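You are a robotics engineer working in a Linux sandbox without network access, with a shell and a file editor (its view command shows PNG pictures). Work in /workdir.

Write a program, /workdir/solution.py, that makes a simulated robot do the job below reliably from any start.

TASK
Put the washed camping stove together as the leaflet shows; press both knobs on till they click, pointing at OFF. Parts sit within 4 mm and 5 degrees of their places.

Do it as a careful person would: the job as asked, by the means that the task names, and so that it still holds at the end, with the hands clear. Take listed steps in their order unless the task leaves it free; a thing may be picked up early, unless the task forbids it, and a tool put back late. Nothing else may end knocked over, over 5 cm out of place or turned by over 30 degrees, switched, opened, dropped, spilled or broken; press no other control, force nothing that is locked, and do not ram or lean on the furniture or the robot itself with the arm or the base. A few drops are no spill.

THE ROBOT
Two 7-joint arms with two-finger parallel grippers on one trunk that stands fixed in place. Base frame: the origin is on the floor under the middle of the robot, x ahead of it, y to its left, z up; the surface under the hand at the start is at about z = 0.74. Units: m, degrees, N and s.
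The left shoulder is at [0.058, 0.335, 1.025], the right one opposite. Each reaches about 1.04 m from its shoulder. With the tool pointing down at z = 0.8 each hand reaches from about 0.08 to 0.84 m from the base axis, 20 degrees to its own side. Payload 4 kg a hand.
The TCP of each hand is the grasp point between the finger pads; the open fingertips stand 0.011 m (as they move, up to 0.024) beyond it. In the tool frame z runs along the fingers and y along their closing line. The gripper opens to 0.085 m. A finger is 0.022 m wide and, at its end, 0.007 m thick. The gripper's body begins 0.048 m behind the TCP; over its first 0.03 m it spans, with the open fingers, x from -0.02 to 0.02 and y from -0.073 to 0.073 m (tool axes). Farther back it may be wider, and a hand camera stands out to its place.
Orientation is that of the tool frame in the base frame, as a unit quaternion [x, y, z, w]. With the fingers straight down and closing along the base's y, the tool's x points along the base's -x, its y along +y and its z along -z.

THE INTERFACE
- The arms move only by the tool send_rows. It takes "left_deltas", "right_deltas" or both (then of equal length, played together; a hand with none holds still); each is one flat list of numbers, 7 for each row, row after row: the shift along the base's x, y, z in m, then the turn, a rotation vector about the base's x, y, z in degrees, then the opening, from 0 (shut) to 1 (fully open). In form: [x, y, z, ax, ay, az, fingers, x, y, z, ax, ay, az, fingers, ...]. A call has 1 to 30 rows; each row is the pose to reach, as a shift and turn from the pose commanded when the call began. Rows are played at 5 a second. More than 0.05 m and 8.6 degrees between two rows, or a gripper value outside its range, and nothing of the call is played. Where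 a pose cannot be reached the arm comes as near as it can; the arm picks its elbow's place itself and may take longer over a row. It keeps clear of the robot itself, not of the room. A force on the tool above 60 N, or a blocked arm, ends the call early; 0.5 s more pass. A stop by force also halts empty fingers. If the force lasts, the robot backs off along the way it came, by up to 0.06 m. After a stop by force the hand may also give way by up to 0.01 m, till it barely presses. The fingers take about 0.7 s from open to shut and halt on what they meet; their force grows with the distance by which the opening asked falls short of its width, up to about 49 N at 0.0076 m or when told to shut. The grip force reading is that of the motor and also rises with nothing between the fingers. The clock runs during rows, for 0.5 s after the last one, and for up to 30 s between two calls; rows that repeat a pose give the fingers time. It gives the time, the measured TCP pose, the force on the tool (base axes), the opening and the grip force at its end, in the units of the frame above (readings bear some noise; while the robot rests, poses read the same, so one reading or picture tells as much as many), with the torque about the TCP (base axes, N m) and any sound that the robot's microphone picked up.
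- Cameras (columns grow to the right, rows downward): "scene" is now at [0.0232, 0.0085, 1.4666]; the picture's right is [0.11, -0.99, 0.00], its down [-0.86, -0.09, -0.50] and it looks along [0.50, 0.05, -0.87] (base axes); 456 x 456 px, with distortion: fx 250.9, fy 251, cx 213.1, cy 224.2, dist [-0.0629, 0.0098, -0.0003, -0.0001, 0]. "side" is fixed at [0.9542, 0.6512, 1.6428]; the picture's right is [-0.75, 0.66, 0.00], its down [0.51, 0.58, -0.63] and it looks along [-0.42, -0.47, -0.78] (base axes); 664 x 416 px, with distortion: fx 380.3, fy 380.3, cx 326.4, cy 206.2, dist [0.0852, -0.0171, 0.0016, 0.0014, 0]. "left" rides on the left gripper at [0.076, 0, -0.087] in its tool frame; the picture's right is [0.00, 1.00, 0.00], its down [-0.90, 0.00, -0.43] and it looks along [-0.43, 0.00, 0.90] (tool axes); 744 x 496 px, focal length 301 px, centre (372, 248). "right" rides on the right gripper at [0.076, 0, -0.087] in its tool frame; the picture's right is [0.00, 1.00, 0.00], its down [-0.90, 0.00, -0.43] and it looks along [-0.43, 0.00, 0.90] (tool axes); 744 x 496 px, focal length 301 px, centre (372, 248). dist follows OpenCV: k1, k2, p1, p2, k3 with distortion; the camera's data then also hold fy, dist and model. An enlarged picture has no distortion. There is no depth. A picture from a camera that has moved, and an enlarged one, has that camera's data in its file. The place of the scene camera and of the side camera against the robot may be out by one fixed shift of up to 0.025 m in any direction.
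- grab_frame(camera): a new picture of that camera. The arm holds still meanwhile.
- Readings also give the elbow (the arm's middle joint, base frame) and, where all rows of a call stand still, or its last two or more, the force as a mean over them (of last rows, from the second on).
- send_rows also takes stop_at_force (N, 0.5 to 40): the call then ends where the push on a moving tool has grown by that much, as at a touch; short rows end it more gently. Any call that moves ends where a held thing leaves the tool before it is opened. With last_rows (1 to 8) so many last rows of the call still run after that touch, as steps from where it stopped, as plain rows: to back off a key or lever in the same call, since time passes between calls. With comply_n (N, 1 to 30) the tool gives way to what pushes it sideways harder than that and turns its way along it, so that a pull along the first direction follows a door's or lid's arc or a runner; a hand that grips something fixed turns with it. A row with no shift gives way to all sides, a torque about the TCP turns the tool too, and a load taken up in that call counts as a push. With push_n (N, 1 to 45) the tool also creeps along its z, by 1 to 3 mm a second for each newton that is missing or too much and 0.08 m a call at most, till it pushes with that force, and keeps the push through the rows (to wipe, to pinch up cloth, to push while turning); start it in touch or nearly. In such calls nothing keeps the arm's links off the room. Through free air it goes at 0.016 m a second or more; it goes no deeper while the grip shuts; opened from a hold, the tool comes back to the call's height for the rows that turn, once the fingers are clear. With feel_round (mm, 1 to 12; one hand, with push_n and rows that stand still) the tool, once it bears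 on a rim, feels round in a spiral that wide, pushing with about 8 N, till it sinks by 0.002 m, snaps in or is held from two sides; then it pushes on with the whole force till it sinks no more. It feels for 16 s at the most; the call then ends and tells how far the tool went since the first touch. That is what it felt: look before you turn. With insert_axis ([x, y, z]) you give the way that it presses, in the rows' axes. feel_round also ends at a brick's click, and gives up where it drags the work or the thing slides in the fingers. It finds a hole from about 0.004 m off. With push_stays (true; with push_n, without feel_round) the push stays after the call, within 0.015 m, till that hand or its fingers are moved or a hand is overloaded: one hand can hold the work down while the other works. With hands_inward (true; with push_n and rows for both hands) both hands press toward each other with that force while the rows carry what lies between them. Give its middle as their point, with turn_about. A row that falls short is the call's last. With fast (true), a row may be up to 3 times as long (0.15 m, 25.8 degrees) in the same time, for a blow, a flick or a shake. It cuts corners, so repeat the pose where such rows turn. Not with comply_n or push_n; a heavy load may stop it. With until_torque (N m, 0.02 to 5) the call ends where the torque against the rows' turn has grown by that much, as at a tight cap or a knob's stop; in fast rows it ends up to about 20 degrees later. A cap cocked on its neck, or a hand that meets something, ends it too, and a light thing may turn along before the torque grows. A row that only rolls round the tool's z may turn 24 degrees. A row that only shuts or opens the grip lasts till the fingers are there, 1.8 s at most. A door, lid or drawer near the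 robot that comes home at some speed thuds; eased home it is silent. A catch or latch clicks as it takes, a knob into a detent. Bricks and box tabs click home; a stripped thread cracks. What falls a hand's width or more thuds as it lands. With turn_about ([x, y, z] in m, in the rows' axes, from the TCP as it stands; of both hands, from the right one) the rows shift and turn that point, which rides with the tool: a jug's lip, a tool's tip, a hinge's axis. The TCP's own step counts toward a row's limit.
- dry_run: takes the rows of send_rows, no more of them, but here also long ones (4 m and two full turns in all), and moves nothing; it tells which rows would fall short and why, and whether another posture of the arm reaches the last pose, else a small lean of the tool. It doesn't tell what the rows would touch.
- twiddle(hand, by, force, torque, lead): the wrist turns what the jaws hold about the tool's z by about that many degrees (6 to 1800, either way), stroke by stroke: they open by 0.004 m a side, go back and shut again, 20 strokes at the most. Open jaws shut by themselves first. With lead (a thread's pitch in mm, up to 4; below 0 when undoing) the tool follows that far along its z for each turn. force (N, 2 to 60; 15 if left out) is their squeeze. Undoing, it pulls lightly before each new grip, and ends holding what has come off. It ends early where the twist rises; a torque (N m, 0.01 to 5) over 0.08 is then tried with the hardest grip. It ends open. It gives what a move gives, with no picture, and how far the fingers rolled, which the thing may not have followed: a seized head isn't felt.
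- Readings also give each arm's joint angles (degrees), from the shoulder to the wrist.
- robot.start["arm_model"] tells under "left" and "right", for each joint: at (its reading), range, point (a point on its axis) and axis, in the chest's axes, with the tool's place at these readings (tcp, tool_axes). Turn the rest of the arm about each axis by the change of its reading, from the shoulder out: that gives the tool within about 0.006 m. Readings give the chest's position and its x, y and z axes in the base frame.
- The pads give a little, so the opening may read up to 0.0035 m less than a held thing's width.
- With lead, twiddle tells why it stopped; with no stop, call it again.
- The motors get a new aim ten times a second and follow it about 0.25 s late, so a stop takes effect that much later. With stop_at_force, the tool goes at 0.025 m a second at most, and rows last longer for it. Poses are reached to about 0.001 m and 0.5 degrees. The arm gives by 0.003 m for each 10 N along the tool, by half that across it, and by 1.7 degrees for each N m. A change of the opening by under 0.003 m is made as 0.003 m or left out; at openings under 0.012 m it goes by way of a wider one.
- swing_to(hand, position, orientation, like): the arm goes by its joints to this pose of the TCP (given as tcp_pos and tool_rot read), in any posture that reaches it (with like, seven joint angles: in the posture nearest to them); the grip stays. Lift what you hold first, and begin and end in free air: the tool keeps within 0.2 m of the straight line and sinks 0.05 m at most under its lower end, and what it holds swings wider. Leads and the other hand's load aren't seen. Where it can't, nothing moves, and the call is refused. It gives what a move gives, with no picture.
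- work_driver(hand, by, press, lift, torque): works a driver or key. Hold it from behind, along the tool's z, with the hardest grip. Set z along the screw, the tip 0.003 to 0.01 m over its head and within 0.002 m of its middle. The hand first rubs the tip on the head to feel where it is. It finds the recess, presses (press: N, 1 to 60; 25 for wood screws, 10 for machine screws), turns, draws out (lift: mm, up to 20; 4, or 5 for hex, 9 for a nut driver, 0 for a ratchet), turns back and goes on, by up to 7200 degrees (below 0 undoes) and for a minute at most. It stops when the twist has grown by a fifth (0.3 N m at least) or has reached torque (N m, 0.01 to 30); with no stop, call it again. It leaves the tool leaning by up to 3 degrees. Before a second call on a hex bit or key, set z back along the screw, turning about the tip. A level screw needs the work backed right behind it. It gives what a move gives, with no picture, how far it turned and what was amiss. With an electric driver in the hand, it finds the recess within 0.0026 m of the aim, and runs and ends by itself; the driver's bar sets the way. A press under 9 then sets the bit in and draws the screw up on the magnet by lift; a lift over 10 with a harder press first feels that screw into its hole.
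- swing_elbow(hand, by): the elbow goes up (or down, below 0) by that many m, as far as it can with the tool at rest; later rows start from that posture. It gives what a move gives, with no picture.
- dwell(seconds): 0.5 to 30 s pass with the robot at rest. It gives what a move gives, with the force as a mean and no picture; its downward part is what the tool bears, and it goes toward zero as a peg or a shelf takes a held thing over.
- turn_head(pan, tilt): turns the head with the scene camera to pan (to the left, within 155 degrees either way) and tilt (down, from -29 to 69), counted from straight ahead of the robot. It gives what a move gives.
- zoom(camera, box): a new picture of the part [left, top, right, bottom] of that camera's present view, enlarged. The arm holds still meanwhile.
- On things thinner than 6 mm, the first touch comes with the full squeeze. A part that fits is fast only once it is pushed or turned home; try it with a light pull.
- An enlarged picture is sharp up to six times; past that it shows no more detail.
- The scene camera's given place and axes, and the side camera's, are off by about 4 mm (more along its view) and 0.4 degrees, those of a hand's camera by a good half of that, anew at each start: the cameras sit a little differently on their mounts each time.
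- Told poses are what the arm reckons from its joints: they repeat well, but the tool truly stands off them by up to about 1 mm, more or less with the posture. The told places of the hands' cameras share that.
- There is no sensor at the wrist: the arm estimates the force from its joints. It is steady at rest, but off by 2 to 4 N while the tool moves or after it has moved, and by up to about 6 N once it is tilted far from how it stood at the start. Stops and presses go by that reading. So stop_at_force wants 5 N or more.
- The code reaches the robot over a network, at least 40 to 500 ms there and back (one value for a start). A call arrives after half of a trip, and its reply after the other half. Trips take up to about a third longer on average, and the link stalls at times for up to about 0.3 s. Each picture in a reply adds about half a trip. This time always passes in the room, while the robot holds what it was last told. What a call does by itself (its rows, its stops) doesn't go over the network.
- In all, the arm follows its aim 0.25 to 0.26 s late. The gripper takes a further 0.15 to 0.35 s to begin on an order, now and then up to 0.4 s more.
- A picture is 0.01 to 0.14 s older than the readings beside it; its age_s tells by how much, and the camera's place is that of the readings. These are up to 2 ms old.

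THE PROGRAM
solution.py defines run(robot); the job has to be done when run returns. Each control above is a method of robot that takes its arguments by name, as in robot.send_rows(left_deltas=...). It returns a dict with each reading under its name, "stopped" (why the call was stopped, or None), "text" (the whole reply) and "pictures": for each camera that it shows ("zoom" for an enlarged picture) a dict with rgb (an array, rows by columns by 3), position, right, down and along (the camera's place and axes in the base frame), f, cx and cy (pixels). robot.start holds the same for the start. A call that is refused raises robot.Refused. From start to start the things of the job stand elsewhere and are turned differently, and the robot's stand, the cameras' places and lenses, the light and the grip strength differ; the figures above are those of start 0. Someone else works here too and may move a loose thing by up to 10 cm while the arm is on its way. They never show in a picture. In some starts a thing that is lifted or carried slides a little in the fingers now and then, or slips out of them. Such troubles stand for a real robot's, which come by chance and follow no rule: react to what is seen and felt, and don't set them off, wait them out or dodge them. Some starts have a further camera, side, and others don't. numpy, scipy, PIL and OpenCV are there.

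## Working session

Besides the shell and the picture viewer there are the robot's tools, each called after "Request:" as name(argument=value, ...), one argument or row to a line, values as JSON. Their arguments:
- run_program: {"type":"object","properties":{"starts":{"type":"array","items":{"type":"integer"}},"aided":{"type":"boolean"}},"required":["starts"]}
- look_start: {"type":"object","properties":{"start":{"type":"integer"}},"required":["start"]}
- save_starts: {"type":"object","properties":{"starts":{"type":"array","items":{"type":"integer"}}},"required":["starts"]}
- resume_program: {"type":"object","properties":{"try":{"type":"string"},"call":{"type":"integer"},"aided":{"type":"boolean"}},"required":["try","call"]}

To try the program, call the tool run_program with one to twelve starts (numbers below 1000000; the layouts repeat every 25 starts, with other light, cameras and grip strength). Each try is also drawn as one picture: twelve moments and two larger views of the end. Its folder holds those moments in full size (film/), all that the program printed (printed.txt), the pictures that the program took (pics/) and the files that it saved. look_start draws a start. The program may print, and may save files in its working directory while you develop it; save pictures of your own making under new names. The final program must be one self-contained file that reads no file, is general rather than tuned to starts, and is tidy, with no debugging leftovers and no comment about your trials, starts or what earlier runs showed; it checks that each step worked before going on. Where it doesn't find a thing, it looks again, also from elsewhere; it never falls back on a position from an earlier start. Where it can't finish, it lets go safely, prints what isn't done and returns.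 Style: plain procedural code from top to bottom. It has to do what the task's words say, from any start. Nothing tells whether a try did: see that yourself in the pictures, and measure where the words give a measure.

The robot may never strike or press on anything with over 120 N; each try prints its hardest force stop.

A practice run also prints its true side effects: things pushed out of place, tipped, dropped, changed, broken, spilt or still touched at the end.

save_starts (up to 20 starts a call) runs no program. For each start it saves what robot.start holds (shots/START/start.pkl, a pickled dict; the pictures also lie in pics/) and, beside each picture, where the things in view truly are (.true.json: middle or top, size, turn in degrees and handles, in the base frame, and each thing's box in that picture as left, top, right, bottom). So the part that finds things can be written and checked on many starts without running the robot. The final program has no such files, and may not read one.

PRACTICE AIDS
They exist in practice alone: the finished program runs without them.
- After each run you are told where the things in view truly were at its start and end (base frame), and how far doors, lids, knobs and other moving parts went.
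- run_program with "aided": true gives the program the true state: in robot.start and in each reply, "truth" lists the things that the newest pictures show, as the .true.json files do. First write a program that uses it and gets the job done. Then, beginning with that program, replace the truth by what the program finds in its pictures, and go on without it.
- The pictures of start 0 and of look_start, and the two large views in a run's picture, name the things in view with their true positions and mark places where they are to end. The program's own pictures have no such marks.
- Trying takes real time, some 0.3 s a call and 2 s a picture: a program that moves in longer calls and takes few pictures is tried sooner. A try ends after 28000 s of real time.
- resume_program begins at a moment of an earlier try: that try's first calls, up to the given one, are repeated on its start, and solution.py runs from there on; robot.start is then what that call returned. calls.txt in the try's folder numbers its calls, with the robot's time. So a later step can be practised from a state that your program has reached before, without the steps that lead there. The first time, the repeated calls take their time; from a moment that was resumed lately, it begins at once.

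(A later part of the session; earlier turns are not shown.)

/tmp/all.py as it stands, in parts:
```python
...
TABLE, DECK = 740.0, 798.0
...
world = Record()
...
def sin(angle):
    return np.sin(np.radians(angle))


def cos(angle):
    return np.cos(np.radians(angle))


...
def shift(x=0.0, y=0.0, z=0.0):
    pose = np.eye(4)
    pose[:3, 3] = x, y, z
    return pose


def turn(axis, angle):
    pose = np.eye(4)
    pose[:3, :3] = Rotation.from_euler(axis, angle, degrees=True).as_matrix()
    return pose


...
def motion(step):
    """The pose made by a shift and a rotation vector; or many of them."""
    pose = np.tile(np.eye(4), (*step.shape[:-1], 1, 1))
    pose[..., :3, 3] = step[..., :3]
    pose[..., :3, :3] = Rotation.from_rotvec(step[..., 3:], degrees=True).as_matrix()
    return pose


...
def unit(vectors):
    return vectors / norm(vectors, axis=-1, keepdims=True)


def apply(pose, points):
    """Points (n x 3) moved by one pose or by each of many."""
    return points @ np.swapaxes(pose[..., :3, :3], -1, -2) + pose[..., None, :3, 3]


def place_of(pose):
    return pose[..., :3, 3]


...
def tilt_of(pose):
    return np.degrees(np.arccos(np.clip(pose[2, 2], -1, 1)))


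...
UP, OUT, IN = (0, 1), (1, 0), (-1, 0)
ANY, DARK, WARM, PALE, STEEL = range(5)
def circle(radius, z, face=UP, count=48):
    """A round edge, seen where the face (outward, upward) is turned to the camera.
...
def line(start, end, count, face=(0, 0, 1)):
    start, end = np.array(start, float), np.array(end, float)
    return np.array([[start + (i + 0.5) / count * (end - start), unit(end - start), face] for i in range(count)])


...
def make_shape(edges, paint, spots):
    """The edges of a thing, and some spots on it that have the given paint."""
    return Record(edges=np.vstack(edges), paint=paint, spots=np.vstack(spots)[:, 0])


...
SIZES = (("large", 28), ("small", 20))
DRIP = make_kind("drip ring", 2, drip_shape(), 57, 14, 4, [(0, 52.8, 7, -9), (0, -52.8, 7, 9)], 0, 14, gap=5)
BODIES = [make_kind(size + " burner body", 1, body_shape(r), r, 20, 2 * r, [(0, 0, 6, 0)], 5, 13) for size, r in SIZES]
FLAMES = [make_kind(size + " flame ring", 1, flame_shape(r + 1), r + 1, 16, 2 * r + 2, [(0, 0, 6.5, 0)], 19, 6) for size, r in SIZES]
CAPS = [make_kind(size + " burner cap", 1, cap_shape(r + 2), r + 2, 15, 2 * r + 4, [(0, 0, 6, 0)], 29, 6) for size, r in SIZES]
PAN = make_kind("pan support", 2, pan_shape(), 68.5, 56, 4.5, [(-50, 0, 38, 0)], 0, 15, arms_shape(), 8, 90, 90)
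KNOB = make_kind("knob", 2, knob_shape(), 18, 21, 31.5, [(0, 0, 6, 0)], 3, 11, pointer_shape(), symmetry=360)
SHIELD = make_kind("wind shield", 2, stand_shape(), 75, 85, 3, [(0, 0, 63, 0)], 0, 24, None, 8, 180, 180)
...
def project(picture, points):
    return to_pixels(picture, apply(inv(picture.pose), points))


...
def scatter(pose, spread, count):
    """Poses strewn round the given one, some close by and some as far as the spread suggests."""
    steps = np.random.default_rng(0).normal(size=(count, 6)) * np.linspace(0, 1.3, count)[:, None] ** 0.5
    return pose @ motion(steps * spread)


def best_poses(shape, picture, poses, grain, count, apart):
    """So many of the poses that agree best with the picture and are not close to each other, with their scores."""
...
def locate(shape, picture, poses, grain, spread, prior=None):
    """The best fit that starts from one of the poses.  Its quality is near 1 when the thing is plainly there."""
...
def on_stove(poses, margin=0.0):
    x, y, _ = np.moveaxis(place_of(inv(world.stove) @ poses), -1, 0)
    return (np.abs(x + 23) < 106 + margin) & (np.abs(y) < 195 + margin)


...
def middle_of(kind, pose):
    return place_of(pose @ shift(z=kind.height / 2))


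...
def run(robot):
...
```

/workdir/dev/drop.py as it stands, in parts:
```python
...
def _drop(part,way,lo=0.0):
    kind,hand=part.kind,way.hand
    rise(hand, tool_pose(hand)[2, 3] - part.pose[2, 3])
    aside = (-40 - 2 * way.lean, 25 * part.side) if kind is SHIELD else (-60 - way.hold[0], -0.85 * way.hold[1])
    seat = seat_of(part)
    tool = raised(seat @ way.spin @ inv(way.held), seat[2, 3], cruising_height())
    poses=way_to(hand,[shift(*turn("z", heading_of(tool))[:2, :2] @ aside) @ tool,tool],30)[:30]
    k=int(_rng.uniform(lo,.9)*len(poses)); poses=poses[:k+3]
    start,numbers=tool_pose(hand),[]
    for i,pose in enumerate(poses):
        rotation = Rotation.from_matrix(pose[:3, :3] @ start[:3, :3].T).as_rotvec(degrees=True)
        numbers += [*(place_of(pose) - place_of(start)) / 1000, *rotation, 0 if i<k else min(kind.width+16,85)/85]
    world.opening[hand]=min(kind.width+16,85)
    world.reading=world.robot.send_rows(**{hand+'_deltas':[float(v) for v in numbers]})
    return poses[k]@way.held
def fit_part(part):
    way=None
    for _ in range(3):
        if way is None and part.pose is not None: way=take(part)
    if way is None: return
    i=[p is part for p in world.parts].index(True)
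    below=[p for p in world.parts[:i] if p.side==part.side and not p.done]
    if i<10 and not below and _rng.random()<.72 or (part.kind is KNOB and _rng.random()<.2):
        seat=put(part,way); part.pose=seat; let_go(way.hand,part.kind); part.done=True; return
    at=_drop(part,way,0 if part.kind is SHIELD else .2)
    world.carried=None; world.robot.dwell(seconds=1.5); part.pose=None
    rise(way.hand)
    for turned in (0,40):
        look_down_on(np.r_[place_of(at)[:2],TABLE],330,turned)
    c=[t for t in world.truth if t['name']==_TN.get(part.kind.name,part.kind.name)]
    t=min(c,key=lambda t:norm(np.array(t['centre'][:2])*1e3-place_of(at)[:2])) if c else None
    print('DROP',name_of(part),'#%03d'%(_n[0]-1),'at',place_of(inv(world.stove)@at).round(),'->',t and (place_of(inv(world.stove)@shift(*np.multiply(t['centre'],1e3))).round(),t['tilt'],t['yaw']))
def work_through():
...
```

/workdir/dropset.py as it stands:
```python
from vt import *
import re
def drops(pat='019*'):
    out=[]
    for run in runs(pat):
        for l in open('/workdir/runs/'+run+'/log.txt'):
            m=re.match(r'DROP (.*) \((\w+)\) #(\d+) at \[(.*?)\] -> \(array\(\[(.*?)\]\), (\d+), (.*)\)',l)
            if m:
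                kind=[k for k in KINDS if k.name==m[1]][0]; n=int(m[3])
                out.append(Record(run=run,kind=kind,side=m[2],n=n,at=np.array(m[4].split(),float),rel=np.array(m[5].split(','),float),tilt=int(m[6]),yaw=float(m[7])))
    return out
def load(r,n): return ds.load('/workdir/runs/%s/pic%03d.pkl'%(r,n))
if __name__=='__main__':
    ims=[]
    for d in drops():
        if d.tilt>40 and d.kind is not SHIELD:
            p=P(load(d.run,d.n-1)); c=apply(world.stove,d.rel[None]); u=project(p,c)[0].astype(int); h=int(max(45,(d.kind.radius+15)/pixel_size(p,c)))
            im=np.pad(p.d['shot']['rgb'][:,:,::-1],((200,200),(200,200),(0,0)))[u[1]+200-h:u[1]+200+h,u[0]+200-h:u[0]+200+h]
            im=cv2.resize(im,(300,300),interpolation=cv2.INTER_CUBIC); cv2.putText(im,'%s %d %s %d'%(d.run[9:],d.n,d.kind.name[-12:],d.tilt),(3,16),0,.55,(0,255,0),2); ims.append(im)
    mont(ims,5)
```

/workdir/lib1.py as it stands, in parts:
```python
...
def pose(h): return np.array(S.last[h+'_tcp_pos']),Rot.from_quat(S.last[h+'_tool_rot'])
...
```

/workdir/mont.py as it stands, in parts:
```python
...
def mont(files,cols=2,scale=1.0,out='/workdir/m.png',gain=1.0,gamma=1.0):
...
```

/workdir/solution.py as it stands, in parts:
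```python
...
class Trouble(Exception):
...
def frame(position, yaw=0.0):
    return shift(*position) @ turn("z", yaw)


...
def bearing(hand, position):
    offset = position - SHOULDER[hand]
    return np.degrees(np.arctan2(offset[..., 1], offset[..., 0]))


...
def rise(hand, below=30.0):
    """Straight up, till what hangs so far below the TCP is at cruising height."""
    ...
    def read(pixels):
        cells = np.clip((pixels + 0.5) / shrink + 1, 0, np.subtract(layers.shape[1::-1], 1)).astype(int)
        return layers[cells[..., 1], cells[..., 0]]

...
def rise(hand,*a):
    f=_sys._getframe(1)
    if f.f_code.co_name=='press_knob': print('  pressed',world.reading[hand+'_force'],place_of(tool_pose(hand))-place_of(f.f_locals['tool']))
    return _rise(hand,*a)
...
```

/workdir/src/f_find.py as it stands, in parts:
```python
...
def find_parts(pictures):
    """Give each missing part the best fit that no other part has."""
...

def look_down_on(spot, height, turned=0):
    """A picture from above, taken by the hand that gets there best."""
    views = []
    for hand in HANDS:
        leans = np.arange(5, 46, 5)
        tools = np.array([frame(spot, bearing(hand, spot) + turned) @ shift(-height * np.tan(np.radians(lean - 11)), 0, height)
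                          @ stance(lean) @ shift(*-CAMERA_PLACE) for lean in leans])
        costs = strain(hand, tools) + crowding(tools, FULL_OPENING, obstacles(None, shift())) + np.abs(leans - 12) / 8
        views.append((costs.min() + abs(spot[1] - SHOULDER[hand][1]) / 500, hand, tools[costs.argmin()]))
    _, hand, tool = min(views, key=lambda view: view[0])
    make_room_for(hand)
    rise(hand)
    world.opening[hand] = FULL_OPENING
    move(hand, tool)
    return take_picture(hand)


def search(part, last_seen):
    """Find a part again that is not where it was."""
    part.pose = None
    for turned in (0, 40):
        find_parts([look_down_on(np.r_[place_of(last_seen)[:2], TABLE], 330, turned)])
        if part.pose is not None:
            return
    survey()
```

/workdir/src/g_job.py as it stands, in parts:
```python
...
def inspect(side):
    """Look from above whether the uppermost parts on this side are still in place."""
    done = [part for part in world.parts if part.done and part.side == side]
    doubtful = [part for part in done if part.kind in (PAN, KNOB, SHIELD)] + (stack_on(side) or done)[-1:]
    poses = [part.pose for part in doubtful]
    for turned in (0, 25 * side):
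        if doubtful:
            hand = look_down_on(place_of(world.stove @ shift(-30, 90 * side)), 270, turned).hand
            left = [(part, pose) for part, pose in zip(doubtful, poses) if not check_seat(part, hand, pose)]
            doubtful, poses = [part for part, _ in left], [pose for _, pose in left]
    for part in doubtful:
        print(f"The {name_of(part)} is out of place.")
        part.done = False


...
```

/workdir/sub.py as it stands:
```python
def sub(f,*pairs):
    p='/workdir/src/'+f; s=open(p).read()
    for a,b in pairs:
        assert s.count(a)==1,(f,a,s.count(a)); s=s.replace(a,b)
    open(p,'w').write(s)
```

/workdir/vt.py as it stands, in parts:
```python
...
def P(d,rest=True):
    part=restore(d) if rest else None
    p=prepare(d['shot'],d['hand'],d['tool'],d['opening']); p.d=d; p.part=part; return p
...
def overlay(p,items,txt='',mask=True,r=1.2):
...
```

View /workdir/m.png

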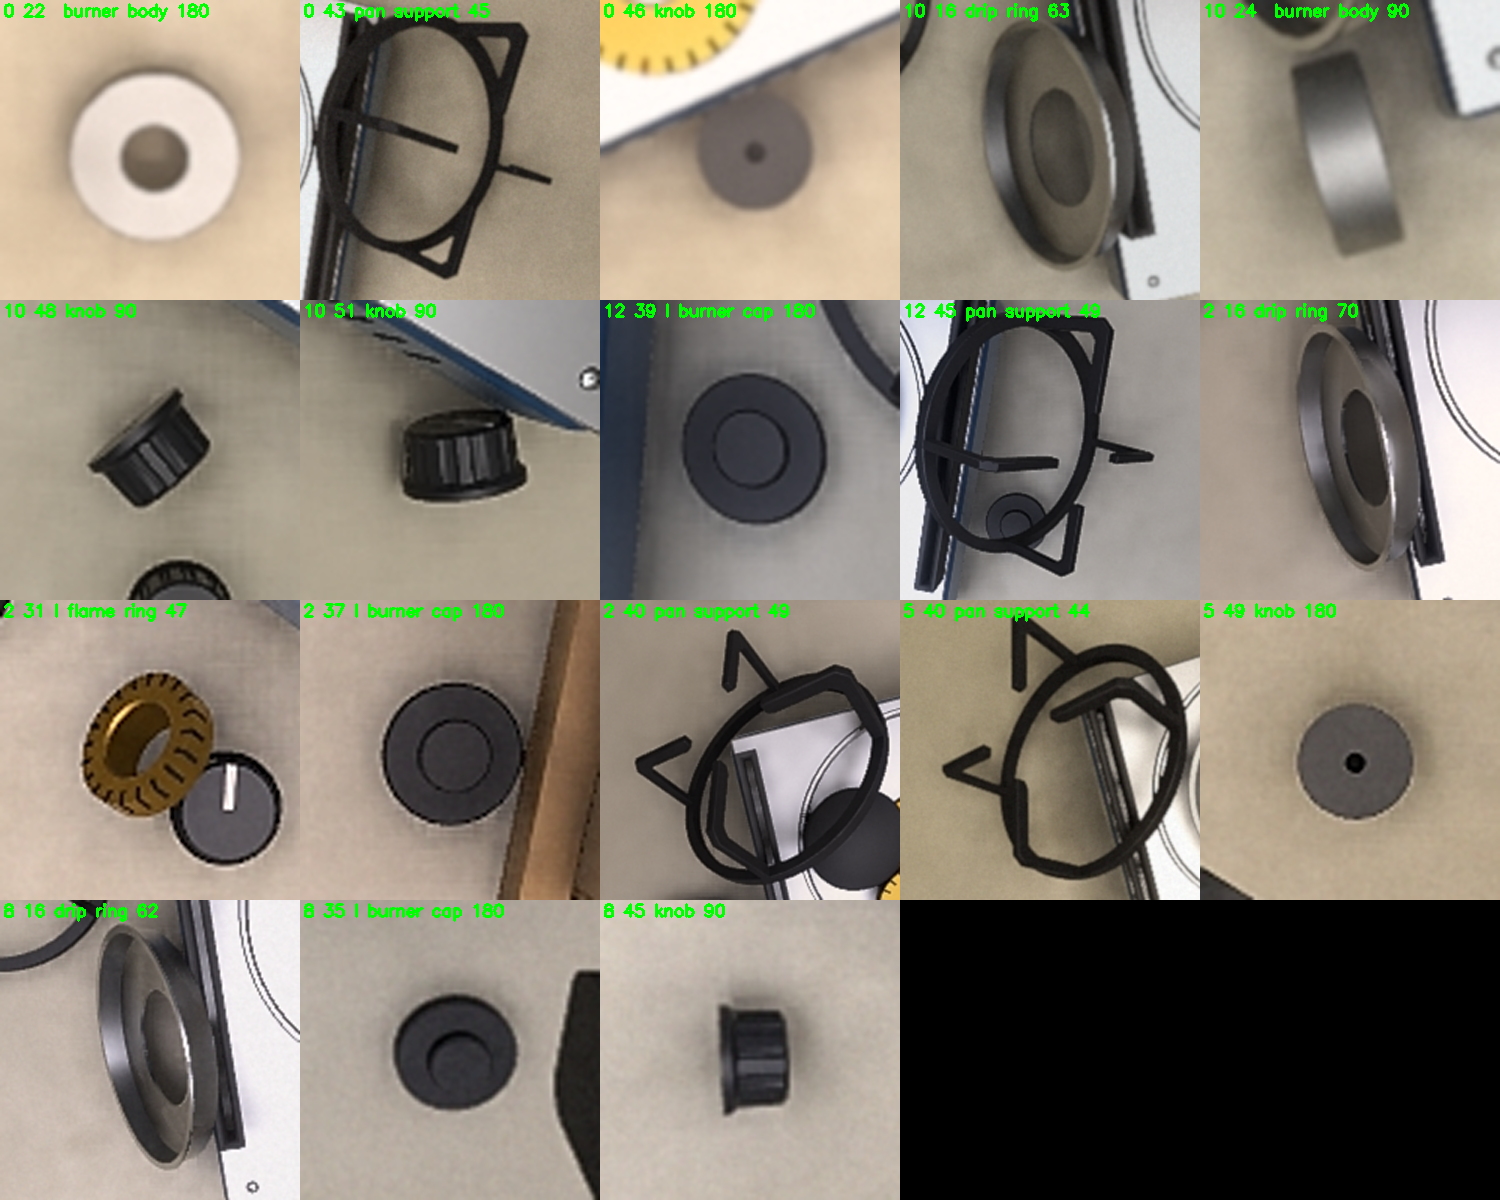

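```bash
cd /workdir && cat > h1.py <<'E'
from dropset import *
DOWN=(0,-1)
def under(paint,rims,radius,top,spot):
    return make_shape([circle(r,z,DOWN,max(int(2.4*r),12)) for r,z in rims]+[circle(radius,top,OUT,int(2.4*radius))],paint,[circle(*spot,DOWN,12)])
for (size,r),b,f,c in zip(SIZES,BODIES,FLAMES,CAPS):
    b.under=under(STEEL,[(r-.1,0),(10.4,0)],r-.1,19,(r/2+6,0))
    f.under=under(WARM,[(r+.9,5.6),(15.4,0),(12.9,0)],r+.9,16,(r/2+8,5.6))
    c.under=under(DARK,[(r+2,5.6),(12.4,0)],r+2,12.1,(r/2+7,5.6))
KNOB.under=under(DARK,[(17.9,0),(3.3,0)],15.5,19.3,(10,0))
DRIP.under=PAN.under=SHIELD.under=None
cs=[(-75,0),(75,0),(75,67.5),(57.5,85),(-57.5,85),(-75,67.5)]
PLATE=make_shape([line((a[0],0,a[1]),(b[0],0,b[1]),int(norm(np.subtract(a,b))/5)+3,(0,s,0)) for a,b in zip(cs,cs[1:]+cs[:1]) for s in (1,-1)],ANY,[line((-50,0,40),(50,0,40),4)])
def axis_tilt(kind,pose): return tilt_of(pose)
def narrow(shape,kind,picture,poses,grains,keep=40):
    mid=shift(z=kind.height/2)
    for grain in grains:
        best=best_poses(shape,picture,poses,grain,keep,grain)
        a=np.degrees(grain/kind.radius)*.8
        poses=np.concatenate([scatter(b.pose@mid,np.array([.6*grain]*3+[a]*3),200) for b in best])@inv(mid)
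        ray=unit(place_of(poses)-place_of(picture.pose))
        poses[:,:3,3]+=ray*np.random.default_rng(1).normal(size=(len(poses),1))*grain*200/kind.radius*.3
    return poses
def hunt(kind,picture,spot,reach,N):
    rng=np.random.default_rng(0); fits=[]
    hyps=[(PLATE,turn('x',90))] if kind is SHIELD else [(kind.shape if kind is PAN else kind.outline,np.eye(4))]+([(kind.under,turn('x',180))] if kind.under else [])
    for shape,base in hyps:
        ang=rng.uniform(0,360,N); tilt=100*rng.uniform(size=N)**1.5
        tip=motion(np.c_[np.zeros((N,3)),tilt*cos(ang),tilt*sin(ang),0*ang])
        spin=motion(np.c_[np.zeros((N,5)),rng.uniform(-180,180,N)])
        poses=tip@spin@base
        rest=np.abs(poses[:,2,2])*kind.height/2+np.sqrt(1-poses[:,2,2]**2)*kind.radius if kind is not SHIELD else np.abs(poses[:,2,:3])@(75,1.5,42.5)
        poses[:,:2,3]=spot[:2]+rng.normal(size=(N,2))*reach
        poses[:,2,3]=TABLE+rest
        on=on_stove(poses,-10)
        poses[:,2,3]=np.where(on,np.maximum(DECK+rest*.6+rng.uniform(0,15,N),poses[:,2,3]),poses[:,2,3])
        poses=poses@shift(z=-kind.height/2)
        g=2+kind.radius/14
        poses=narrow(shape,kind,picture,poses,(g,g*.7,g*.5))
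        for b in best_poses(shape,picture,poses,1.5,6,8):
            f=locate(shape,picture,b.pose[None],1.5,(5,5,5,8,8,8 if kind in(PAN,SHIELD) else 0)); f.shape=shape; f.score=b.score; fits.append(f)
    return sorted(fits,key=lambda f:-f.quality)
if __name__=='__main__':
    ims=[];ok=0;n=0
    for d in drops():
        if sys.argv[1] not in d.kind.name or d.rel[2]<-100: continue
        p=P(load(d.run,d.n-1)); c=apply(world.stove,d.rel[None])[0]; t=time.time()
        if d.tilt==0 and d.rel[2]<-40: continue
        fits=hunt(d.kind,p,apply(world.stove,d.at[None])[0],55,int(sys.argv[2]))
        ray=unit(c-place_of(p.pose)); E=[middle_of(d.kind,f.pose)-c for f in fits]
        good=[i for i,(e,f) in enumerate(zip(E,fits)) if norm(e-ray*(e@ray))<6 and abs(tilt_of(f.pose)-d.tilt)<20]
        n+=1; ok+=bool(good) and good[0]==0
        i=good[0] if good else 0
        print(d.run[9:],d.n,d.kind.name,d.tilt,'rank',good[:1],'q %.2f'%fits[i].quality,'top %.2f'%fits[0].quality,'err',E[i],'tilt %.0f'%tilt_of(fits[i].pose),'%.1fs'%(time.time()-t))
        if not good or good[0]:
            im=overlay(p,[(fits[0].shape,fits[0].pose)]+([(fits[i].shape,fits[i].pose)] if i else []),mask=False,r=.6); u=project(p,c[None])[0].astype(int); h=120
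            ims.append(cv2.resize(np.pad(im,((200,200),(200,200),(0,0)))[u[1]+200-h:u[1]+200+h,u[0]+200-h:u[0]+200+h],(360,360)))
    print(ok,n)
    if ims: mont(ims[:20],5)
E
OMP_NUM_THREADS=1 python3 h1.py '' 300000
```

```text
0 16 drip ring 19 rank [] q 0.98 top 0.98 err [-95.8 -11.4 -25.1] tilt 72 1.9s
0 22 large burner body 180 rank [] q 0.89 top 0.89 err [-74.1  15.4   3.4] tilt 112 3.3s
0 25 small burner body 0 rank [] q 0.98 top 0.98 err [ 89.  -55.5 -47.4] tilt 79 3.4s
0 28 large flame ring 13 rank [0] q 0.88 top 0.88 err [ 1.1 -1.7 -2.6] tilt 13 3.3s
0 31 small flame ring 27 rank [0] q 0.84 top 0.84 err [ 0.4 -0.1 -6.7] tilt 24 3.3s
0 34 large burner cap 15 rank [0] q 0.91 top 0.91 err [ 1.9 -0.8 -6. ] tilt 10 3.2s
0 37 small burner cap 0 rank [] q 0.96 top 0.96 err [-48.9 -94.2 -50.1] tilt 72 3.2s
0 40 pan support 17 rank [0] q 0.81 top 0.81 err [ 0.3 -0.1 -1. ] tilt 16 2.1s
0 43 pan support 45 rank [0] q 0.81 top 0.81 err [ 0.3 -0.5 -1. ] tilt 45 2.1s
0 46 knob 180 rank [] q 0.89 top 0.89 err [107.2 -36.7  27.7] tilt 79 3.2s
0 52 wind shield 90 rank [] q 0.97 top 0.97 err [ 67.8 124.   62.7] tilt 90 1.4s
0 55 wind shield 90 rank [] q 0.98 top 0.98 err [114.1  66.7  75.6] tilt 148 1.6s
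1 49 knob 0 rank [0] q 0.92 top 0.92 err [-0.8 -0.3  7.3] tilt 1 3.2s
1 53 wind shield 52 rank [] q 0.97 top 0.97 err [ 10.5  40.9 -45.6] tilt 55 1.5s
1 56 wind shield 12 rank [] q 0.98 top 0.98 err [-139.5  -29.5   37.7] tilt 143 1.4s
10 16 drip ring 63 rank [] q 0.99 top 0.99 err [ 62.9 -31.3   3.1] tilt 102 1.5s
10 24 large burner body 90 rank [] q 0.89 top 0.89 err [  -8.4 -119.2   14.2] tilt 91 3.1s
10 30 large flame ring 17 rank [0] q 0.94 top 0.94 err [-1.   0.6 -4.2] tilt 16 3.1s
10 42 pan support 13 rank [0] q 0.82 top 0.82 err [-0.5 -0.  -1.3] tilt 13 2.0s
10 48 knob 90 rank [] q 0.97 top 0.97 err [-115.4   43.2  -15.4] tilt 71 2.9s
10 51 knob 90 rank [] q 0.93 top 0.93 err [-151.   190.6  -27.7] tilt 74 3.1s
10 54 wind shield 90 rank [] q 0.98 top 0.98 err [ 10.8 -68.7  51.7] tilt 129 1.3s
10 58 wind shield 90 rank [] q 0.98 top 0.98 err [ 39.2  71.6 102.2] tilt 160 1.4s
12 33 small flame ring 0 rank [0] q 0.85 top 0.85 err [ 0.8 -0.5  0.4] tilt 7 3.2s
12 39 small burner cap 180 rank [] q 0.99 top 0.99 err [ 0.7 -0.6 -3.6] tilt 9 3.0s
12 42 pan support 7 rank [] q 0.66 top 0.66 err [  0.1 102.5 -29.5] tilt 74 1.9s
12 45 pan support 49 rank [0] q 0.82 top 0.82 err [ 0.3 -0.5 -1.1] tilt 49 1.9s
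12 54 wind shield 90 rank [] q 0.98 top 0.98 err [ 22.6 148.1  79.9] tilt 101 1.3s
12 57 wind shield 90 rank [] q 0.98 top 0.98 err [188.1  63.   70.5] tilt 73 1.3s
15 22 large burner body 13 rank [] q 0.89 top 0.89 err [ -9.2  93.9 -48.4] tilt 106 2.9s
15 28 large flame ring 22 rank [0] q 0.86 top 0.86 err [ 1.4 -0.8 -1. ] tilt 19 2.9s
15 37 small burner cap 0 rank [] q 0.97 top 0.97 err [ 90.4 -30.1 -50.2] tilt 86 2.9s
15 40 pan support 37 rank [0] q 0.91 top 0.91 err [ 0.7 -0.6  0.1] tilt 37 1.8s
15 43 pan support 6 rank [] q 0.81 top 0.81 err [108.8  77.5 -51.9] tilt 76 1.8s
15 52 wind shield 90 rank [] q 0.98 top 0.98 err [-12.5  79.2  54.2] tilt 94 1.3s
15 55 wind shield 90 rank [] q 0.98 top 0.98 err [ 15.5 -79.3  67.2] tilt 95 1.3s
2 16 drip ring 70 rank [] q 0.99 top 0.99 err [ 48.6 -33.8  50.9] tilt 83 1.5s
2 22 large burner body 15 rank [] q 0.89 top 0.89 err [-44.7 -72.6 -44.5] tilt 93 3.0s
2 25 small burner body 8 rank [] q 0.88 top 0.88 err [ 26.9 -59.3   8.1] tilt 102 3.4s
2 28 large flame ring 11 rank [0] q 0.88 top 0.88 err [0.1 0.3 3.7] tilt 16 2.9s
2 31 small flame ring 47 rank [0] q 0.87 top 0.87 err [ 0.4  0.8 -7.2] tilt 45 3.1s
2 34 large burner cap 20 rank [] q 0.96 top 0.96 err [-15.5  63.6 -52.1] tilt 74 3.3s
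2 37 small burner cap 180 rank [] q 0.96 top 0.96 err [-1.  -0.4 -6. ] tilt 4 3.4s
2 40 pan support 49 rank [0] q 0.84 top 0.84 err [-0.2 -0.1 -1.1] tilt 49 2.1s
2 43 pan support 7 rank [0] q 0.86 top 0.86 err [-0.4  0.5 -0.8] tilt 7 2.1s
2 46 knob 0 rank [0] q 0.91 top 0.91 err [ 0.3  0.4 11.6] tilt 5 3.2s
2 52 wind shield 83 rank [] q 0.97 top 0.97 err [20.9 67.9 78.3] tilt 83 1.6s
2 55 wind shield 90 rank [] q 0.88 top 0.88 err [70.8 48.4 71.6] tilt 99 1.6s
5 25 small burner body 0 rank [] q 0.97 top 0.97 err [ 94.9 -37.8 -73.2] tilt 82 3.6s
5 31 small flame ring 0 rank [2] q 0.77 top 0.83 err [-0.7 -0.7 43. ] tilt 17 3.3s
5 40 pan support 44 rank [0] q 0.84 top 0.84 err [ 0.5  0.2 -0.7] tilt 44 2.0s
5 43 pan support 5 rank [] q 0.77 top 0.77 err [ -4.1 -64.3 -29.3] tilt 103 2.0s
5 49 knob 180 rank [] q 0.98 top 0.98 err [ 46.8 162.4   1.6] tilt 1 3.2s
5 52 wind shield 90 rank [] q 0.98 top 0.98 err [22.1 68.9 77.8] tilt 99 1.5s
5 55 wind shield 90 rank [] q 0.98 top 0.98 err [  24.6 -137.4   76.4] tilt 92 1.5s
8 16 drip ring 62 rank [] q 0.99 top 0.99 err [ 64.8 -43.6  44.8] tilt 90 1.9s
8 23 small burner body 30 rank [] q 0.97 top 0.97 err [  56.6 -106.8  -83. ] tilt 71 3.4s
8 26 large flame ring 21 rank [0] q 0.94 top 0.94 err [ 0.5 -0.7 -0.5] tilt 22 3.3s
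8 29 small flame ring 0 rank [0] q 0.93 top 0.93 err [-1.4 -1.2 -4.5] tilt 10 3.2s
8 35 small burner cap 180 rank [] q 0.98 top 0.98 err [158.2  78.1  20.8] tilt 76 3.3s
8 39 pan support 0 rank [] q 0.68 top 0.68 err [ -11.  -105.3    5.5] tilt 73 2.0s
8 45 knob 90 rank [] q 0.96 top 0.96 err [100.  159.4  55.1] tilt 1 3.3s
8 48 wind shield 91 rank [] q 0.98 top 0.98 err [ 26.5 -99.5  71.7] tilt 91 1.5s
8 51 wind shield 90 rank [] q 0.98 top 0.98 err [  -0.3 -106.1   73.2] tilt 77 1.6s
20 64
```

```bash
cd /workdir && cp -r src src_v18 && python3 - <<'E'
from sub import sub
sub('f_find.py',
('''def look_down_on(spot, height, turned=0):
    """A picture from above, taken by the hand that gets there best."""''','''def look_down_on(spot, height, aside=0, slant=0):
    """A picture from above, from a little aside or slanting, taken by the hand that gets there best."""'''),
('''frame(spot, bearing(hand, spot) + turned) @ shift(-height * np.tan(np.radians(lean - 11)), 0, height)''','''frame(spot, bearing(hand, spot)) @ shift(-height * np.tan(np.radians(lean - 11)), aside, height)'''),
('''np.abs(leans - 12) / 8''','''np.abs(leans - 12 - slant) / 8'''),
('''    for turned in (0, 40):
        find_parts([look_down_on(np.r_[place_of(last_seen)[:2], TABLE], 330, turned)])''','''    for aside in (-120, 120):
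        find_parts([look_down_on(np.r_[place_of(last_seen)[:2], TABLE], 330, aside)])'''))
sub('g_job.py',('''    for turned in (0, 25 * side):''','''    for aside in (0, 70 * side):'''),('270, turned).hand','270, aside).hand'))
s=open('dev/drop.py').read()
s=s.replace('''    for turned in (0,40):
        look_down_on(np.r_[place_of(at)[:2],TABLE],330,turned)''','''    for aside,slant in ((-120,0),(0,25),(120,0)):
        look_down_on(np.r_[place_of(at)[:2],TABLE],320,aside,slant)''').replace("0 if part.kind is SHIELD else .2)","0 if part.kind is SHIELD else .08)").replace("uniform(lo,.9)","uniform(lo,.5 if kind is SHIELD else .75)")
s=s.replace("t['tilt'],t['yaw']))","t['tilt'],t['yaw']),world.truth and '')")
s=s.replace(",world.truth and '')",")")
s=s.replace("    rise(way.hand)\n    for aside","    rise(way.hand)\n    for aside")
open('dev/drop.py','w').write(s)
E
./build.sh && cat dev/drop.py >> solution.py && python3 -m py_compile solution.py && python3 - <<'E'
import ds
d=ds.load('/workdir/runs/019_start0/pic055.pkl'); print([t for t in d['truth'] if 'shield' in t['name']])
E
```

```text
[{'name': 'wind shield', 'centre': [0.668, 0.321, 0.741], 'size': [0.003, 0.15, 0.085], 'yaw': 44.0, 'tilt': 90, 'foot_top_z': [0.74, 0.743]}, {'name': 'wind shield', 'centre': [0.573, -0.206, 0.774], 'size': [0.003, 0.15, 0.085], 'yaw': -19.0, 'tilt': 90, 'foot_top_z': [0.74, 0.808]}, {'name': 'shield stand', 'centre': [0.792, -0.403, 0.755], 'size': [0.036, 0.168, 0.03], 'yaw': -112.0, 'tilt': 0, 'foot_top_z': [0.74, 0.77]}]
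```

Request:
run_program(
  starts=[3,4,6,9,11,14,17,19],
  aided=true,
)

```text
start 3: the program ran to its end; ended at 429 s after 234 calls; force stops 0; side effects: stv lid2 on the floor; picture: runs/020_start3/film.png
truly, at the start (base frame, m): drip ring middle [0.556, 0.225, 0.747], turned -91.0 degrees; large burner body middle [0.515, 0.09, 0.75], turned -90.0 degrees; large flame ring middle [0.517, 0.011, 0.748], turned -106.0 degrees; large burner cap middle [0.488, 0.357, 0.747], turned -146.0 degrees; pan support middle [0.76, 0.197, 0.768], turned -167.0 degrees; wind shield middle [0.746, 0.358, 0.786], turned -66.0 degrees; drip ring middle [0.621, -0.437, 0.747], turned -28.0 degrees; small burner body middle [0.464, -0.356, 0.75], turned 111.0 degrees; small flame ring middle [0.536, -0.267, 0.748], turned -73.0 degrees; small burner cap middle [0.58, -0.577, 0.747], turned -149.0 degrees; pan support middle [0.837, -0.403, 0.768], turned 75.0 degrees; wind shield middle [0.776, -0.565, 0.786], turned -82.0 degrees; stove knob middle [0.493, -0.072, 0.75], turned 123.0 degrees; stove knob middle [0.554, -0.081, 0.75], turned -174.0 degrees
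truly, at the end (base frame, m): drip ring middle [0.724, -0.006, 0.805], turned -62.0 degrees; large burner body middle [0.725, -0.005, 0.813], turned -90.0 degrees; large flame ring middle [0.725, -0.005, 0.825], turned -125.0 degrees; large burner cap middle [0.726, -0.005, 0.835], turned -176.0 degrees; pan support middle [0.729, 0.207, 0.796], turned -172.0 degrees; wind shield middle [0.678, 0.282, 0.741], turned 56.0 degrees; drip ring middle [0.551, -0.332, 0.747], turned 153.0 degrees; small burner body middle [0.678, -0.201, 0.808], turned 111.0 degrees; small flame ring middle [0.644, -0.212, 0.811], turned -67.0 degrees; small burner cap middle [1.147, -2.492, 0.007], turned -88.0 degrees; pan support middle [0.774, -0.327, 0.806], turned 100.0 degrees; wind shield middle [0.739, -0.486, 0.741], turned -79.0 degrees; stove knob middle [0.566, -0.138, 0.75], turned 78.0 degrees; stove knob middle [0.538, -0.066, 0.75], turned -143.0 degrees
Not done: drip ring (right), small burner body (right), small flame ring (right), small burner cap (right), pan support (left), pan support (right), knob (left), knob (right), wind shield (left), wind shield (right)
END t=429 cpu=13

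start 4: the program ran to its end; ended at 504 s after 256 calls; force stops 0; side effects: none; picture: runs/020_start4/film.png
truly, at the start (base frame, m): drip ring middle [0.509, 0.323, 0.747], turned 13.0 degrees; large burner body middle [0.449, 0.183, 0.75], turned -88.0 degrees; large flame ring middle [0.471, 0.085, 0.748], turned 0.0 degrees; large burner cap middle [0.53, 0.527, 0.747], turned 150.0 degrees; pan support middle [0.695, 0.297, 0.768], turned 176.0 degrees; wind shield middle [0.67, 0.428, 0.786], turned -91.0 degrees; drip ring middle [0.568, -0.296, 0.747], turned -114.0 degrees; small burner body middle [0.436, -0.198, 0.75], turned -95.0 degrees; small flame ring middle [0.464, -0.125, 0.748], turned -111.0 degrees; small burner cap middle [0.432, -0.377, 0.747], turned 1.0 degrees; pan support middle [0.764, -0.304, 0.768], turned -93.0 degrees; wind shield middle [0.721, -0.458, 0.786], turned -110.0 degrees; stove knob middle [0.475, 0.014, 0.75], turned -62.0 degrees; stove knob middle [0.469, -0.057, 0.75], turned 30.0 degrees; camping stove middle [0.657, 0.0, 0.781], turned -90.0 degrees; shield stand middle [0.67, 0.428, 0.755], turned -91.0 degrees
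truly, at the end (base frame, m): drip ring middle [0.675, 0.094, 0.805], turned -7.0 degrees; large burner body middle [0.526, 0.155, 0.768], turned -97.0 degrees; large flame ring middle [0.613, 0.11, 0.816], turned 1.0 degrees; large burner cap middle [0.571, 0.227, 0.747], turned -168.0 degrees; pan support middle [0.73, 0.094, 0.832], turned 132.0 degrees; wind shield middle [0.635, 0.24, 0.75], turned 177.0 degrees; drip ring middle [0.554, -0.255, 0.747], turned -136.0 degrees; small burner body middle [0.632, -0.116, 0.808], turned -76.0 degrees; small flame ring middle [0.583, -0.119, 0.806], turned -111.0 degrees; small burner cap middle [0.402, -0.192, 0.747], turned 63.0 degrees; pan support middle [0.726, -0.216, 0.807], turned -110.0 degrees; wind shield middle [0.715, -0.382, 0.741], turned -108.0 degrees; stove knob middle [0.467, 0.031, 0.75], turned 121.0 degrees; stove knob middle [0.486, 0.006, 0.756], turned -44.0 degrees
Not done: drip ring (right), large burner body (left), small burner body (right), large flame ring (left), small flame ring (right), large burner cap (left), small burner cap (right), pan support (left), pan support (right), knob (left), knob (right), wind shield (left), wind shield (right)
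END t=504 cpu=12

start 6: the program ran to its end; ended at 487 s after 267 calls; force stops 0; side effects: none; picture: runs/020_start6/film.png
truly, at the start (base frame, m): drip ring middle [0.485, 0.294, 0.747], turned -91.0 degrees; large burner body middle [0.489, 0.189, 0.75], turned -96.0 degrees; large flame ring middle [0.443, 0.104, 0.748], turned -90.0 degrees; large burner cap middle [0.491, 0.428, 0.747], turned -67.0 degrees; pan support middle [0.695, 0.3, 0.768], turned -110.0 degrees; wind shield middle [0.684, 0.458, 0.786], turned -93.0 degrees; drip ring middle [0.475, -0.281, 0.747], turned 14.0 degrees; small burner body middle [0.596, -0.481, 0.75], turned 95.0 degrees; small flame ring middle [0.488, -0.142, 0.748], turned 120.0 degrees; small burner cap middle [0.44, -0.442, 0.747], turned 137.0 degrees; pan support middle [0.695, -0.3, 0.768], turned -70.0 degrees; wind shield middle [0.754, -0.451, 0.786], turned -77.0 degrees; stove knob middle [0.467, 0.038, 0.75], turned 154.0 degrees; stove knob middle [0.498, -0.075, 0.75], turned -76.0 degrees; camping stove middle [0.657, 0.0, 0.781], turned -90.0 degrees; shield stand middle [0.684, 0.458, 0.755], turned -93.0 degrees
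truly, at the end (base frame, m): drip ring middle [0.674, 0.094, 0.805], turned -92.0 degrees; large burner body middle [0.596, 0.122, 0.815], turned -91.0 degrees; large flame ring middle [0.592, 0.123, 0.826], turned -90.0 degrees; large burner cap middle [0.625, 0.225, 0.748], turned 112.0 degrees; pan support middle [0.677, 0.27, 0.776], turned -113.0 degrees; wind shield middle [0.648, 0.377, 0.748], turned -93.0 degrees; drip ring middle [0.673, -0.094, 0.805], turned 22.0 degrees; small burner body middle [0.674, -0.095, 0.813], turned 135.0 degrees; small flame ring middle [0.674, -0.095, 0.825], turned 120.0 degrees; small burner cap middle [0.674, -0.095, 0.835], turned 177.0 degrees; pan support middle [0.658, -0.109, 0.837], turned 1.0 degrees; wind shield middle [0.647, -0.241, 0.741], turned -100.0 degrees; stove knob middle [0.475, 0.033, 0.75], turned -165.0 degrees; stove knob middle [0.515, 0.035, 0.756], turned -60.0 degrees
Not done: large burner body (left), large flame ring (left), large burner cap (left), pan support (left), pan support (right), knob (left), knob (right), wind shield (left), wind shield (right)
END t=486 cpu=13

start 9: the program ran to its end; ended at 428 s after 259 calls; force stops 0; side effects: none; picture: runs/020_start9/film.png
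truly, at the start (base frame, m): drip ring middle [0.555, 0.175, 0.747], turned -91.0 degrees; large burner body middle [0.403, 0.107, 0.75], turned 130.0 degrees; large flame ring middle [0.47, -0.007, 0.748], turned -81.0 degrees; large burner cap middle [0.602, 0.454, 0.747], turned -61.0 degrees; pan support middle [0.726, 0.207, 0.768], turned -97.0 degrees; wind shield middle [0.623, 0.328, 0.786], turned -93.0 degrees; drip ring middle [0.491, -0.389, 0.747], turned 103.0 degrees; small burner body middle [0.423, -0.276, 0.75], turned 153.0 degrees; small flame ring middle [0.471, -0.201, 0.748], turned -95.0 degrees; small burner cap middle [0.548, -0.505, 0.747], turned -59.0 degrees; pan support middle [0.695, -0.4, 0.768], turned -70.0 degrees; wind shield middle [0.72, -0.546, 0.786], turned -90.0 degrees; stove knob middle [0.457, -0.089, 0.75], turned 99.0 degrees; stove knob middle [0.426, -0.141, 0.75], turned 173.0 degrees; camping stove middle [0.657, -0.1, 0.781], turned -90.0 degrees; shield stand middle [0.623, 0.328, 0.755], turned -93.0 degrees
truly, at the end (base frame, m): drip ring middle [0.592, 0.153, 0.747], turned -158.0 degrees; large burner body middle [0.622, 0.008, 0.811], turned 130.0 degrees; large flame ring middle [0.465, -0.016, 0.748], turned -93.0 degrees; large burner cap middle [0.629, 0.051, 0.815], turned -99.0 degrees; pan support middle [0.648, 0.171, 0.777], turned -93.0 degrees; wind shield middle [0.617, 0.266, 0.752], turned -95.0 degrees; drip ring middle [0.673, -0.196, 0.805], turned 112.0 degrees; small burner body middle [0.58, -0.205, 0.808], turned 146.0 degrees; small flame ring middle [0.637, -0.205, 0.811], turned -94.0 degrees; small burner cap middle [0.592, -0.248, 0.805], turned 51.0 degrees; pan support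 middle [0.737, -0.326, 0.805], turned -18.0 degrees; wind shield middle [0.661, -0.414, 0.741], turned -102.0 degrees; stove knob middle [0.508, -0.118, 0.75], turned 163.0 degrees; stove knob middle [0.512, -0.215, 0.751], turned 51.0 degrees
Not done: drip ring (left), large burner body (left), small burner body (right), large flame ring (left), small flame ring (right), large burner cap (left), small burner cap (right), pan support (left), pan support (right), knob (left), knob (right), wind shield (left), wind shield (right)
END t=428 cpu=13

start 11: the program ran to its end; ended at 436 s after 261 calls; force stops 0; side effects: none; picture: runs/020_start11/film.png
truly, at the start (base frame, m): drip ring middle [0.548, 0.323, 0.747], turned 75.0 degrees; large burner body middle [0.515, 0.19, 0.75], turned -90.0 degrees; large flame ring middle [0.524, 0.112, 0.748], turned -96.0 degrees; large burner cap middle [0.552, 0.48, 0.747], turned -12.0 degrees; pan support middle [0.745, 0.3, 0.768], turned -110.0 degrees; wind shield middle [0.714, 0.461, 0.786], turned -75.0 degrees; drip ring middle [0.605, -0.309, 0.747], turned -89.0 degrees; small burner body middle [0.48, -0.247, 0.75], turned -96.0 degrees; small flame ring middle [0.526, -0.14, 0.748], turned -28.0 degrees; small burner cap middle [0.564, -0.443, 0.747], turned -99.0 degrees; pan support middle [0.747, -0.32, 0.768], turned 91.0 degrees; wind shield middle [0.811, -0.458, 0.786], turned -87.0 degrees; stove knob middle [0.493, 0.034, 0.75], turned -23.0 degrees; stove knob middle [0.526, -0.074, 0.75], turned 25.0 degrees; camping stove middle [0.707, 0.0, 0.781], turned -90.0 degrees
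truly, at the end (base frame, m): 
Not done: drip ring (right), small burner body (right), large flame ring (left), small flame ring (right), large burner cap (left), small burner cap (right), pan support (left), pan support (right), wind shield (left), wind shield (right)
END t=436 cpu=13

start 14: the program ran to its end; ended at 466 s after 295 calls; force stops 0; side effects: none; picture: runs/020_start14/film.png
truly, at the start (base frame, m): drip ring middle [0.513, 0.2, 0.747], turned -91.0 degrees; large burner body middle [0.513, 0.075, 0.75], turned -80.0 degrees; large flame ring middle [0.518, -0.27, 0.748], turned 91.0 degrees; large burner cap middle [0.566, 0.332, 0.747], turned 11.0 degrees; pan support middle [0.745, 0.2, 0.768], turned -110.0 degrees; wind shield middle [0.822, 0.332, 0.786], turned -82.0 degrees; drip ring middle [0.58, -0.395, 0.747], turned -90.0 degrees; small burner body middle [0.464, -0.16, 0.75], turned -86.0 degrees; small flame ring middle [0.488, -0.397, 0.748], turned 91.0 degrees; small burner cap middle [0.536, -0.506, 0.747], turned 144.0 degrees; pan support middle [0.731, -0.414, 0.768], turned 101.0 degrees; wind shield middle [0.667, -0.534, 0.786], turned -92.0 degrees; stove knob middle [0.471, 0.001, 0.75], turned 171.0 degrees; stove knob middle [0.524, -0.143, 0.75], turned 146.0 degrees; camping stove middle [0.707, -0.1, 0.781], turned -90.0 degrees; shield stand middle [0.667, -0.534, 0.755], turned -92.0 degrees
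truly, at the end (base frame, m): drip ring middle [0.723, -0.006, 0.805], turned -61.0 degrees; large burner body middle [0.627, 0.0, 0.811], turned -89.0 degrees; large flame ring middle [0.495, -0.108, 0.748], turned 37.0 degrees; large burner cap middle [0.638, 0.366, 0.747], turned -81.0 degrees; pan support middle [0.727, 0.037, 0.845], turned -166.0 degrees; wind shield middle [0.766, 0.18, 0.741], turned 49.0 degrees; drip ring middle [0.724, -0.194, 0.805], turned -71.0 degrees; small burner body middle [0.692, -0.201, 0.812], turned -91.0 degrees; small flame ring middle [0.527, -0.409, 0.748], turned -92.0 degrees; small burner cap middle [0.531, -0.509, 0.747], turned -88.0 degrees; pan support middle [0.739, -0.369, 0.768], turned 122.0 degrees; wind shield middle [0.666, -0.452, 0.746], turned -119.0 degrees; stove knob middle [0.62, -0.068, 0.812], turned -90.0 degrees; stove knob middle [0.08, -0.202, 0.061], turned -36.0 degrees; shield stand middle [0.667, -0.541, 0.755], turned -96.0 degrees
Not done: large burner body (left), small burner body (right), large flame ring (left), small flame ring (right), large burner cap (left), small burner cap (right), pan support (left), pan support (right), knob (right), wind shield (left), wind shield (right)
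END t=466 cpu=24

start 17: the program ran to its end; ended at 509 s after 256 calls; force stops 0; side effects: none; picture: runs/020_start17/film.png
truly, at the start (base frame, m): drip ring middle [0.647, 0.334, 0.747], turned -93.0 degrees; large burner body middle [0.501, 0.233, 0.75], turned -76.0 degrees; large flame ring middle [0.538, 0.145, 0.748], turned -12.0 degrees; large burner cap middle [0.496, 0.481, 0.747], turned -98.0 degrees; pan support middle [0.874, 0.369, 0.768], turned 174.0 degrees; wind shield middle [0.632, 0.498, 0.786], turned -117.0 degrees; drip ring middle [0.58, -0.245, 0.747], turned -90.0 degrees; small burner body middle [0.544, -0.345, 0.75], turned -47.0 degrees; small flame ring middle [0.52, -0.139, 0.748], turned -80.0 degrees; small burner cap middle [0.847, -0.475, 0.747], turned -179.0 degrees; pan support middle [0.745, -0.25, 0.768], turned -70.0 degrees; wind shield middle [0.732, -0.377, 0.786], turned -90.0 degrees; stove knob middle [0.508, 0.067, 0.75], turned 53.0 degrees; stove knob middle [0.526, -0.02, 0.75], turned 89.0 degrees; camping stove middle [0.708, 0.05, 0.781], turned -90.0 degrees; shield stand middle [0.632, 0.498, 0.755], turned -117.0 degrees
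truly, at the end (base frame, m): drip ring middle [0.725, 0.145, 0.805], turned -72.0 degrees; large burner body middle [0.724, 0.145, 0.813], turned -86.0 degrees; large flame ring middle [0.633, 0.15, 0.806], turned -17.0 degrees; large burner cap middle [0.542, 0.387, 0.747], turned -173.0 degrees; pan support middle [0.8, 0.235, 0.808], turned 118.0 degrees; wind shield middle [0.583, 0.421, 0.75], turned -112.0 degrees; drip ring middle [0.724, -0.045, 0.805], turned -36.0 degrees; small burner body middle [0.724, -0.045, 0.813], turned -26.0 degrees; small flame ring middle [0.724, -0.045, 0.825], turned -81.0 degrees; small burner cap middle [0.644, -0.234, 0.747], turned 147.0 degrees; pan support middle [0.81, -0.237, 0.796], turned 98.0 degrees; wind shield middle [0.702, -0.23, 0.746], turned 13.0 degrees; stove knob middle [0.545, 0.057, 0.751], turned 54.0 degrees; stove knob middle [0.574, -0.047, 0.756], turned -152.0 degrees; shield stand middle [0.632, 0.499, 0.755], turned -118.0 degrees
Not done: large flame ring (left), large burner cap (left), small burner cap (right), pan support (left), pan support (right), knob (left), knob (right), wind shield (left), wind shield (right)
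END t=509 cpu=13

start 19: the program ran to its end; ended at 471 s after 271 calls; force stops 0; side effects: stv shield1 was dropped, not set down; stv shield2 was dropped, not set down; stv lid2 was dropped, not set down; picture: runs/020_start19/film.png
truly, at the start (base frame, m): drip ring middle [0.614, 0.36, 0.747], turned -88.0 degrees; large burner body middle [0.57, 0.242, 0.75], turned -91.0 degrees; large flame ring middle [0.585, 0.166, 0.748], turned -88.0 degrees; large burner cap middle [0.556, 0.504, 0.747], turned -151.0 degrees; pan support middle [0.795, 0.353, 0.768], turned -107.0 degrees; wind shield middle [0.706, 0.518, 0.786], turned -87.0 degrees; drip ring middle [0.625, -0.254, 0.747], turned -89.0 degrees; small burner body middle [0.521, -0.285, 0.75], turned 158.0 degrees; small flame ring middle [0.591, -0.072, 0.748], turned 57.0 degrees; small burner cap middle [0.525, -0.38, 0.747], turned 176.0 degrees; pan support middle [0.795, -0.25, 0.768], turned -70.0 degrees; wind shield middle [0.674, -0.394, 0.786], turned -103.0 degrees; stove knob middle [0.55, 0.001, 0.75], turned -107.0 degrees; stove knob middle [0.535, 0.063, 0.75], turned 171.0 degrees; shield stand middle [0.706, 0.518, 0.755], turned -87.0 degrees; camping stove middle [0.757, 0.05, 0.781], turned -90.0 degrees
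truly, at the end (base frame, m): drip ring middle [0.775, 0.145, 0.805], turned -148.0 degrees; large burner body middle [0.775, 0.145, 0.813], turned -70.0 degrees; large flame ring middle [0.775, 0.145, 0.825], turned -78.0 degrees; large burner cap middle [0.776, 0.145, 0.835], turned -179.0 degrees; pan support middle [0.775, 0.145, 0.826], turned 180.0 degrees; wind shield middle [0.703, 0.336, 0.741], turned 47.0 degrees; drip ring middle [0.774, -0.045, 0.805], turned -19.0 degrees; small burner body middle [0.774, -0.045, 0.813], turned 166.0 degrees; small flame ring middle [0.775, -0.044, 0.825], turned 47.0 degrees; small burner cap middle [0.672, -0.262, 0.748], turned -149.0 degrees; pan support middle [0.784, -0.127, 0.852], turned -27.0 degrees; wind shield middle [0.653, -0.315, 0.749], turned -104.0 degrees; stove knob middle [0.6, 0.108, 0.756], turned 118.0 degrees; stove knob middle [0.67, 0.082, 0.812], turned -89.0 degrees
Not done: small burner cap (right), pan support (right), knob (right), wind shield (left), wind shield (right)
END t=471 cpu=14
```

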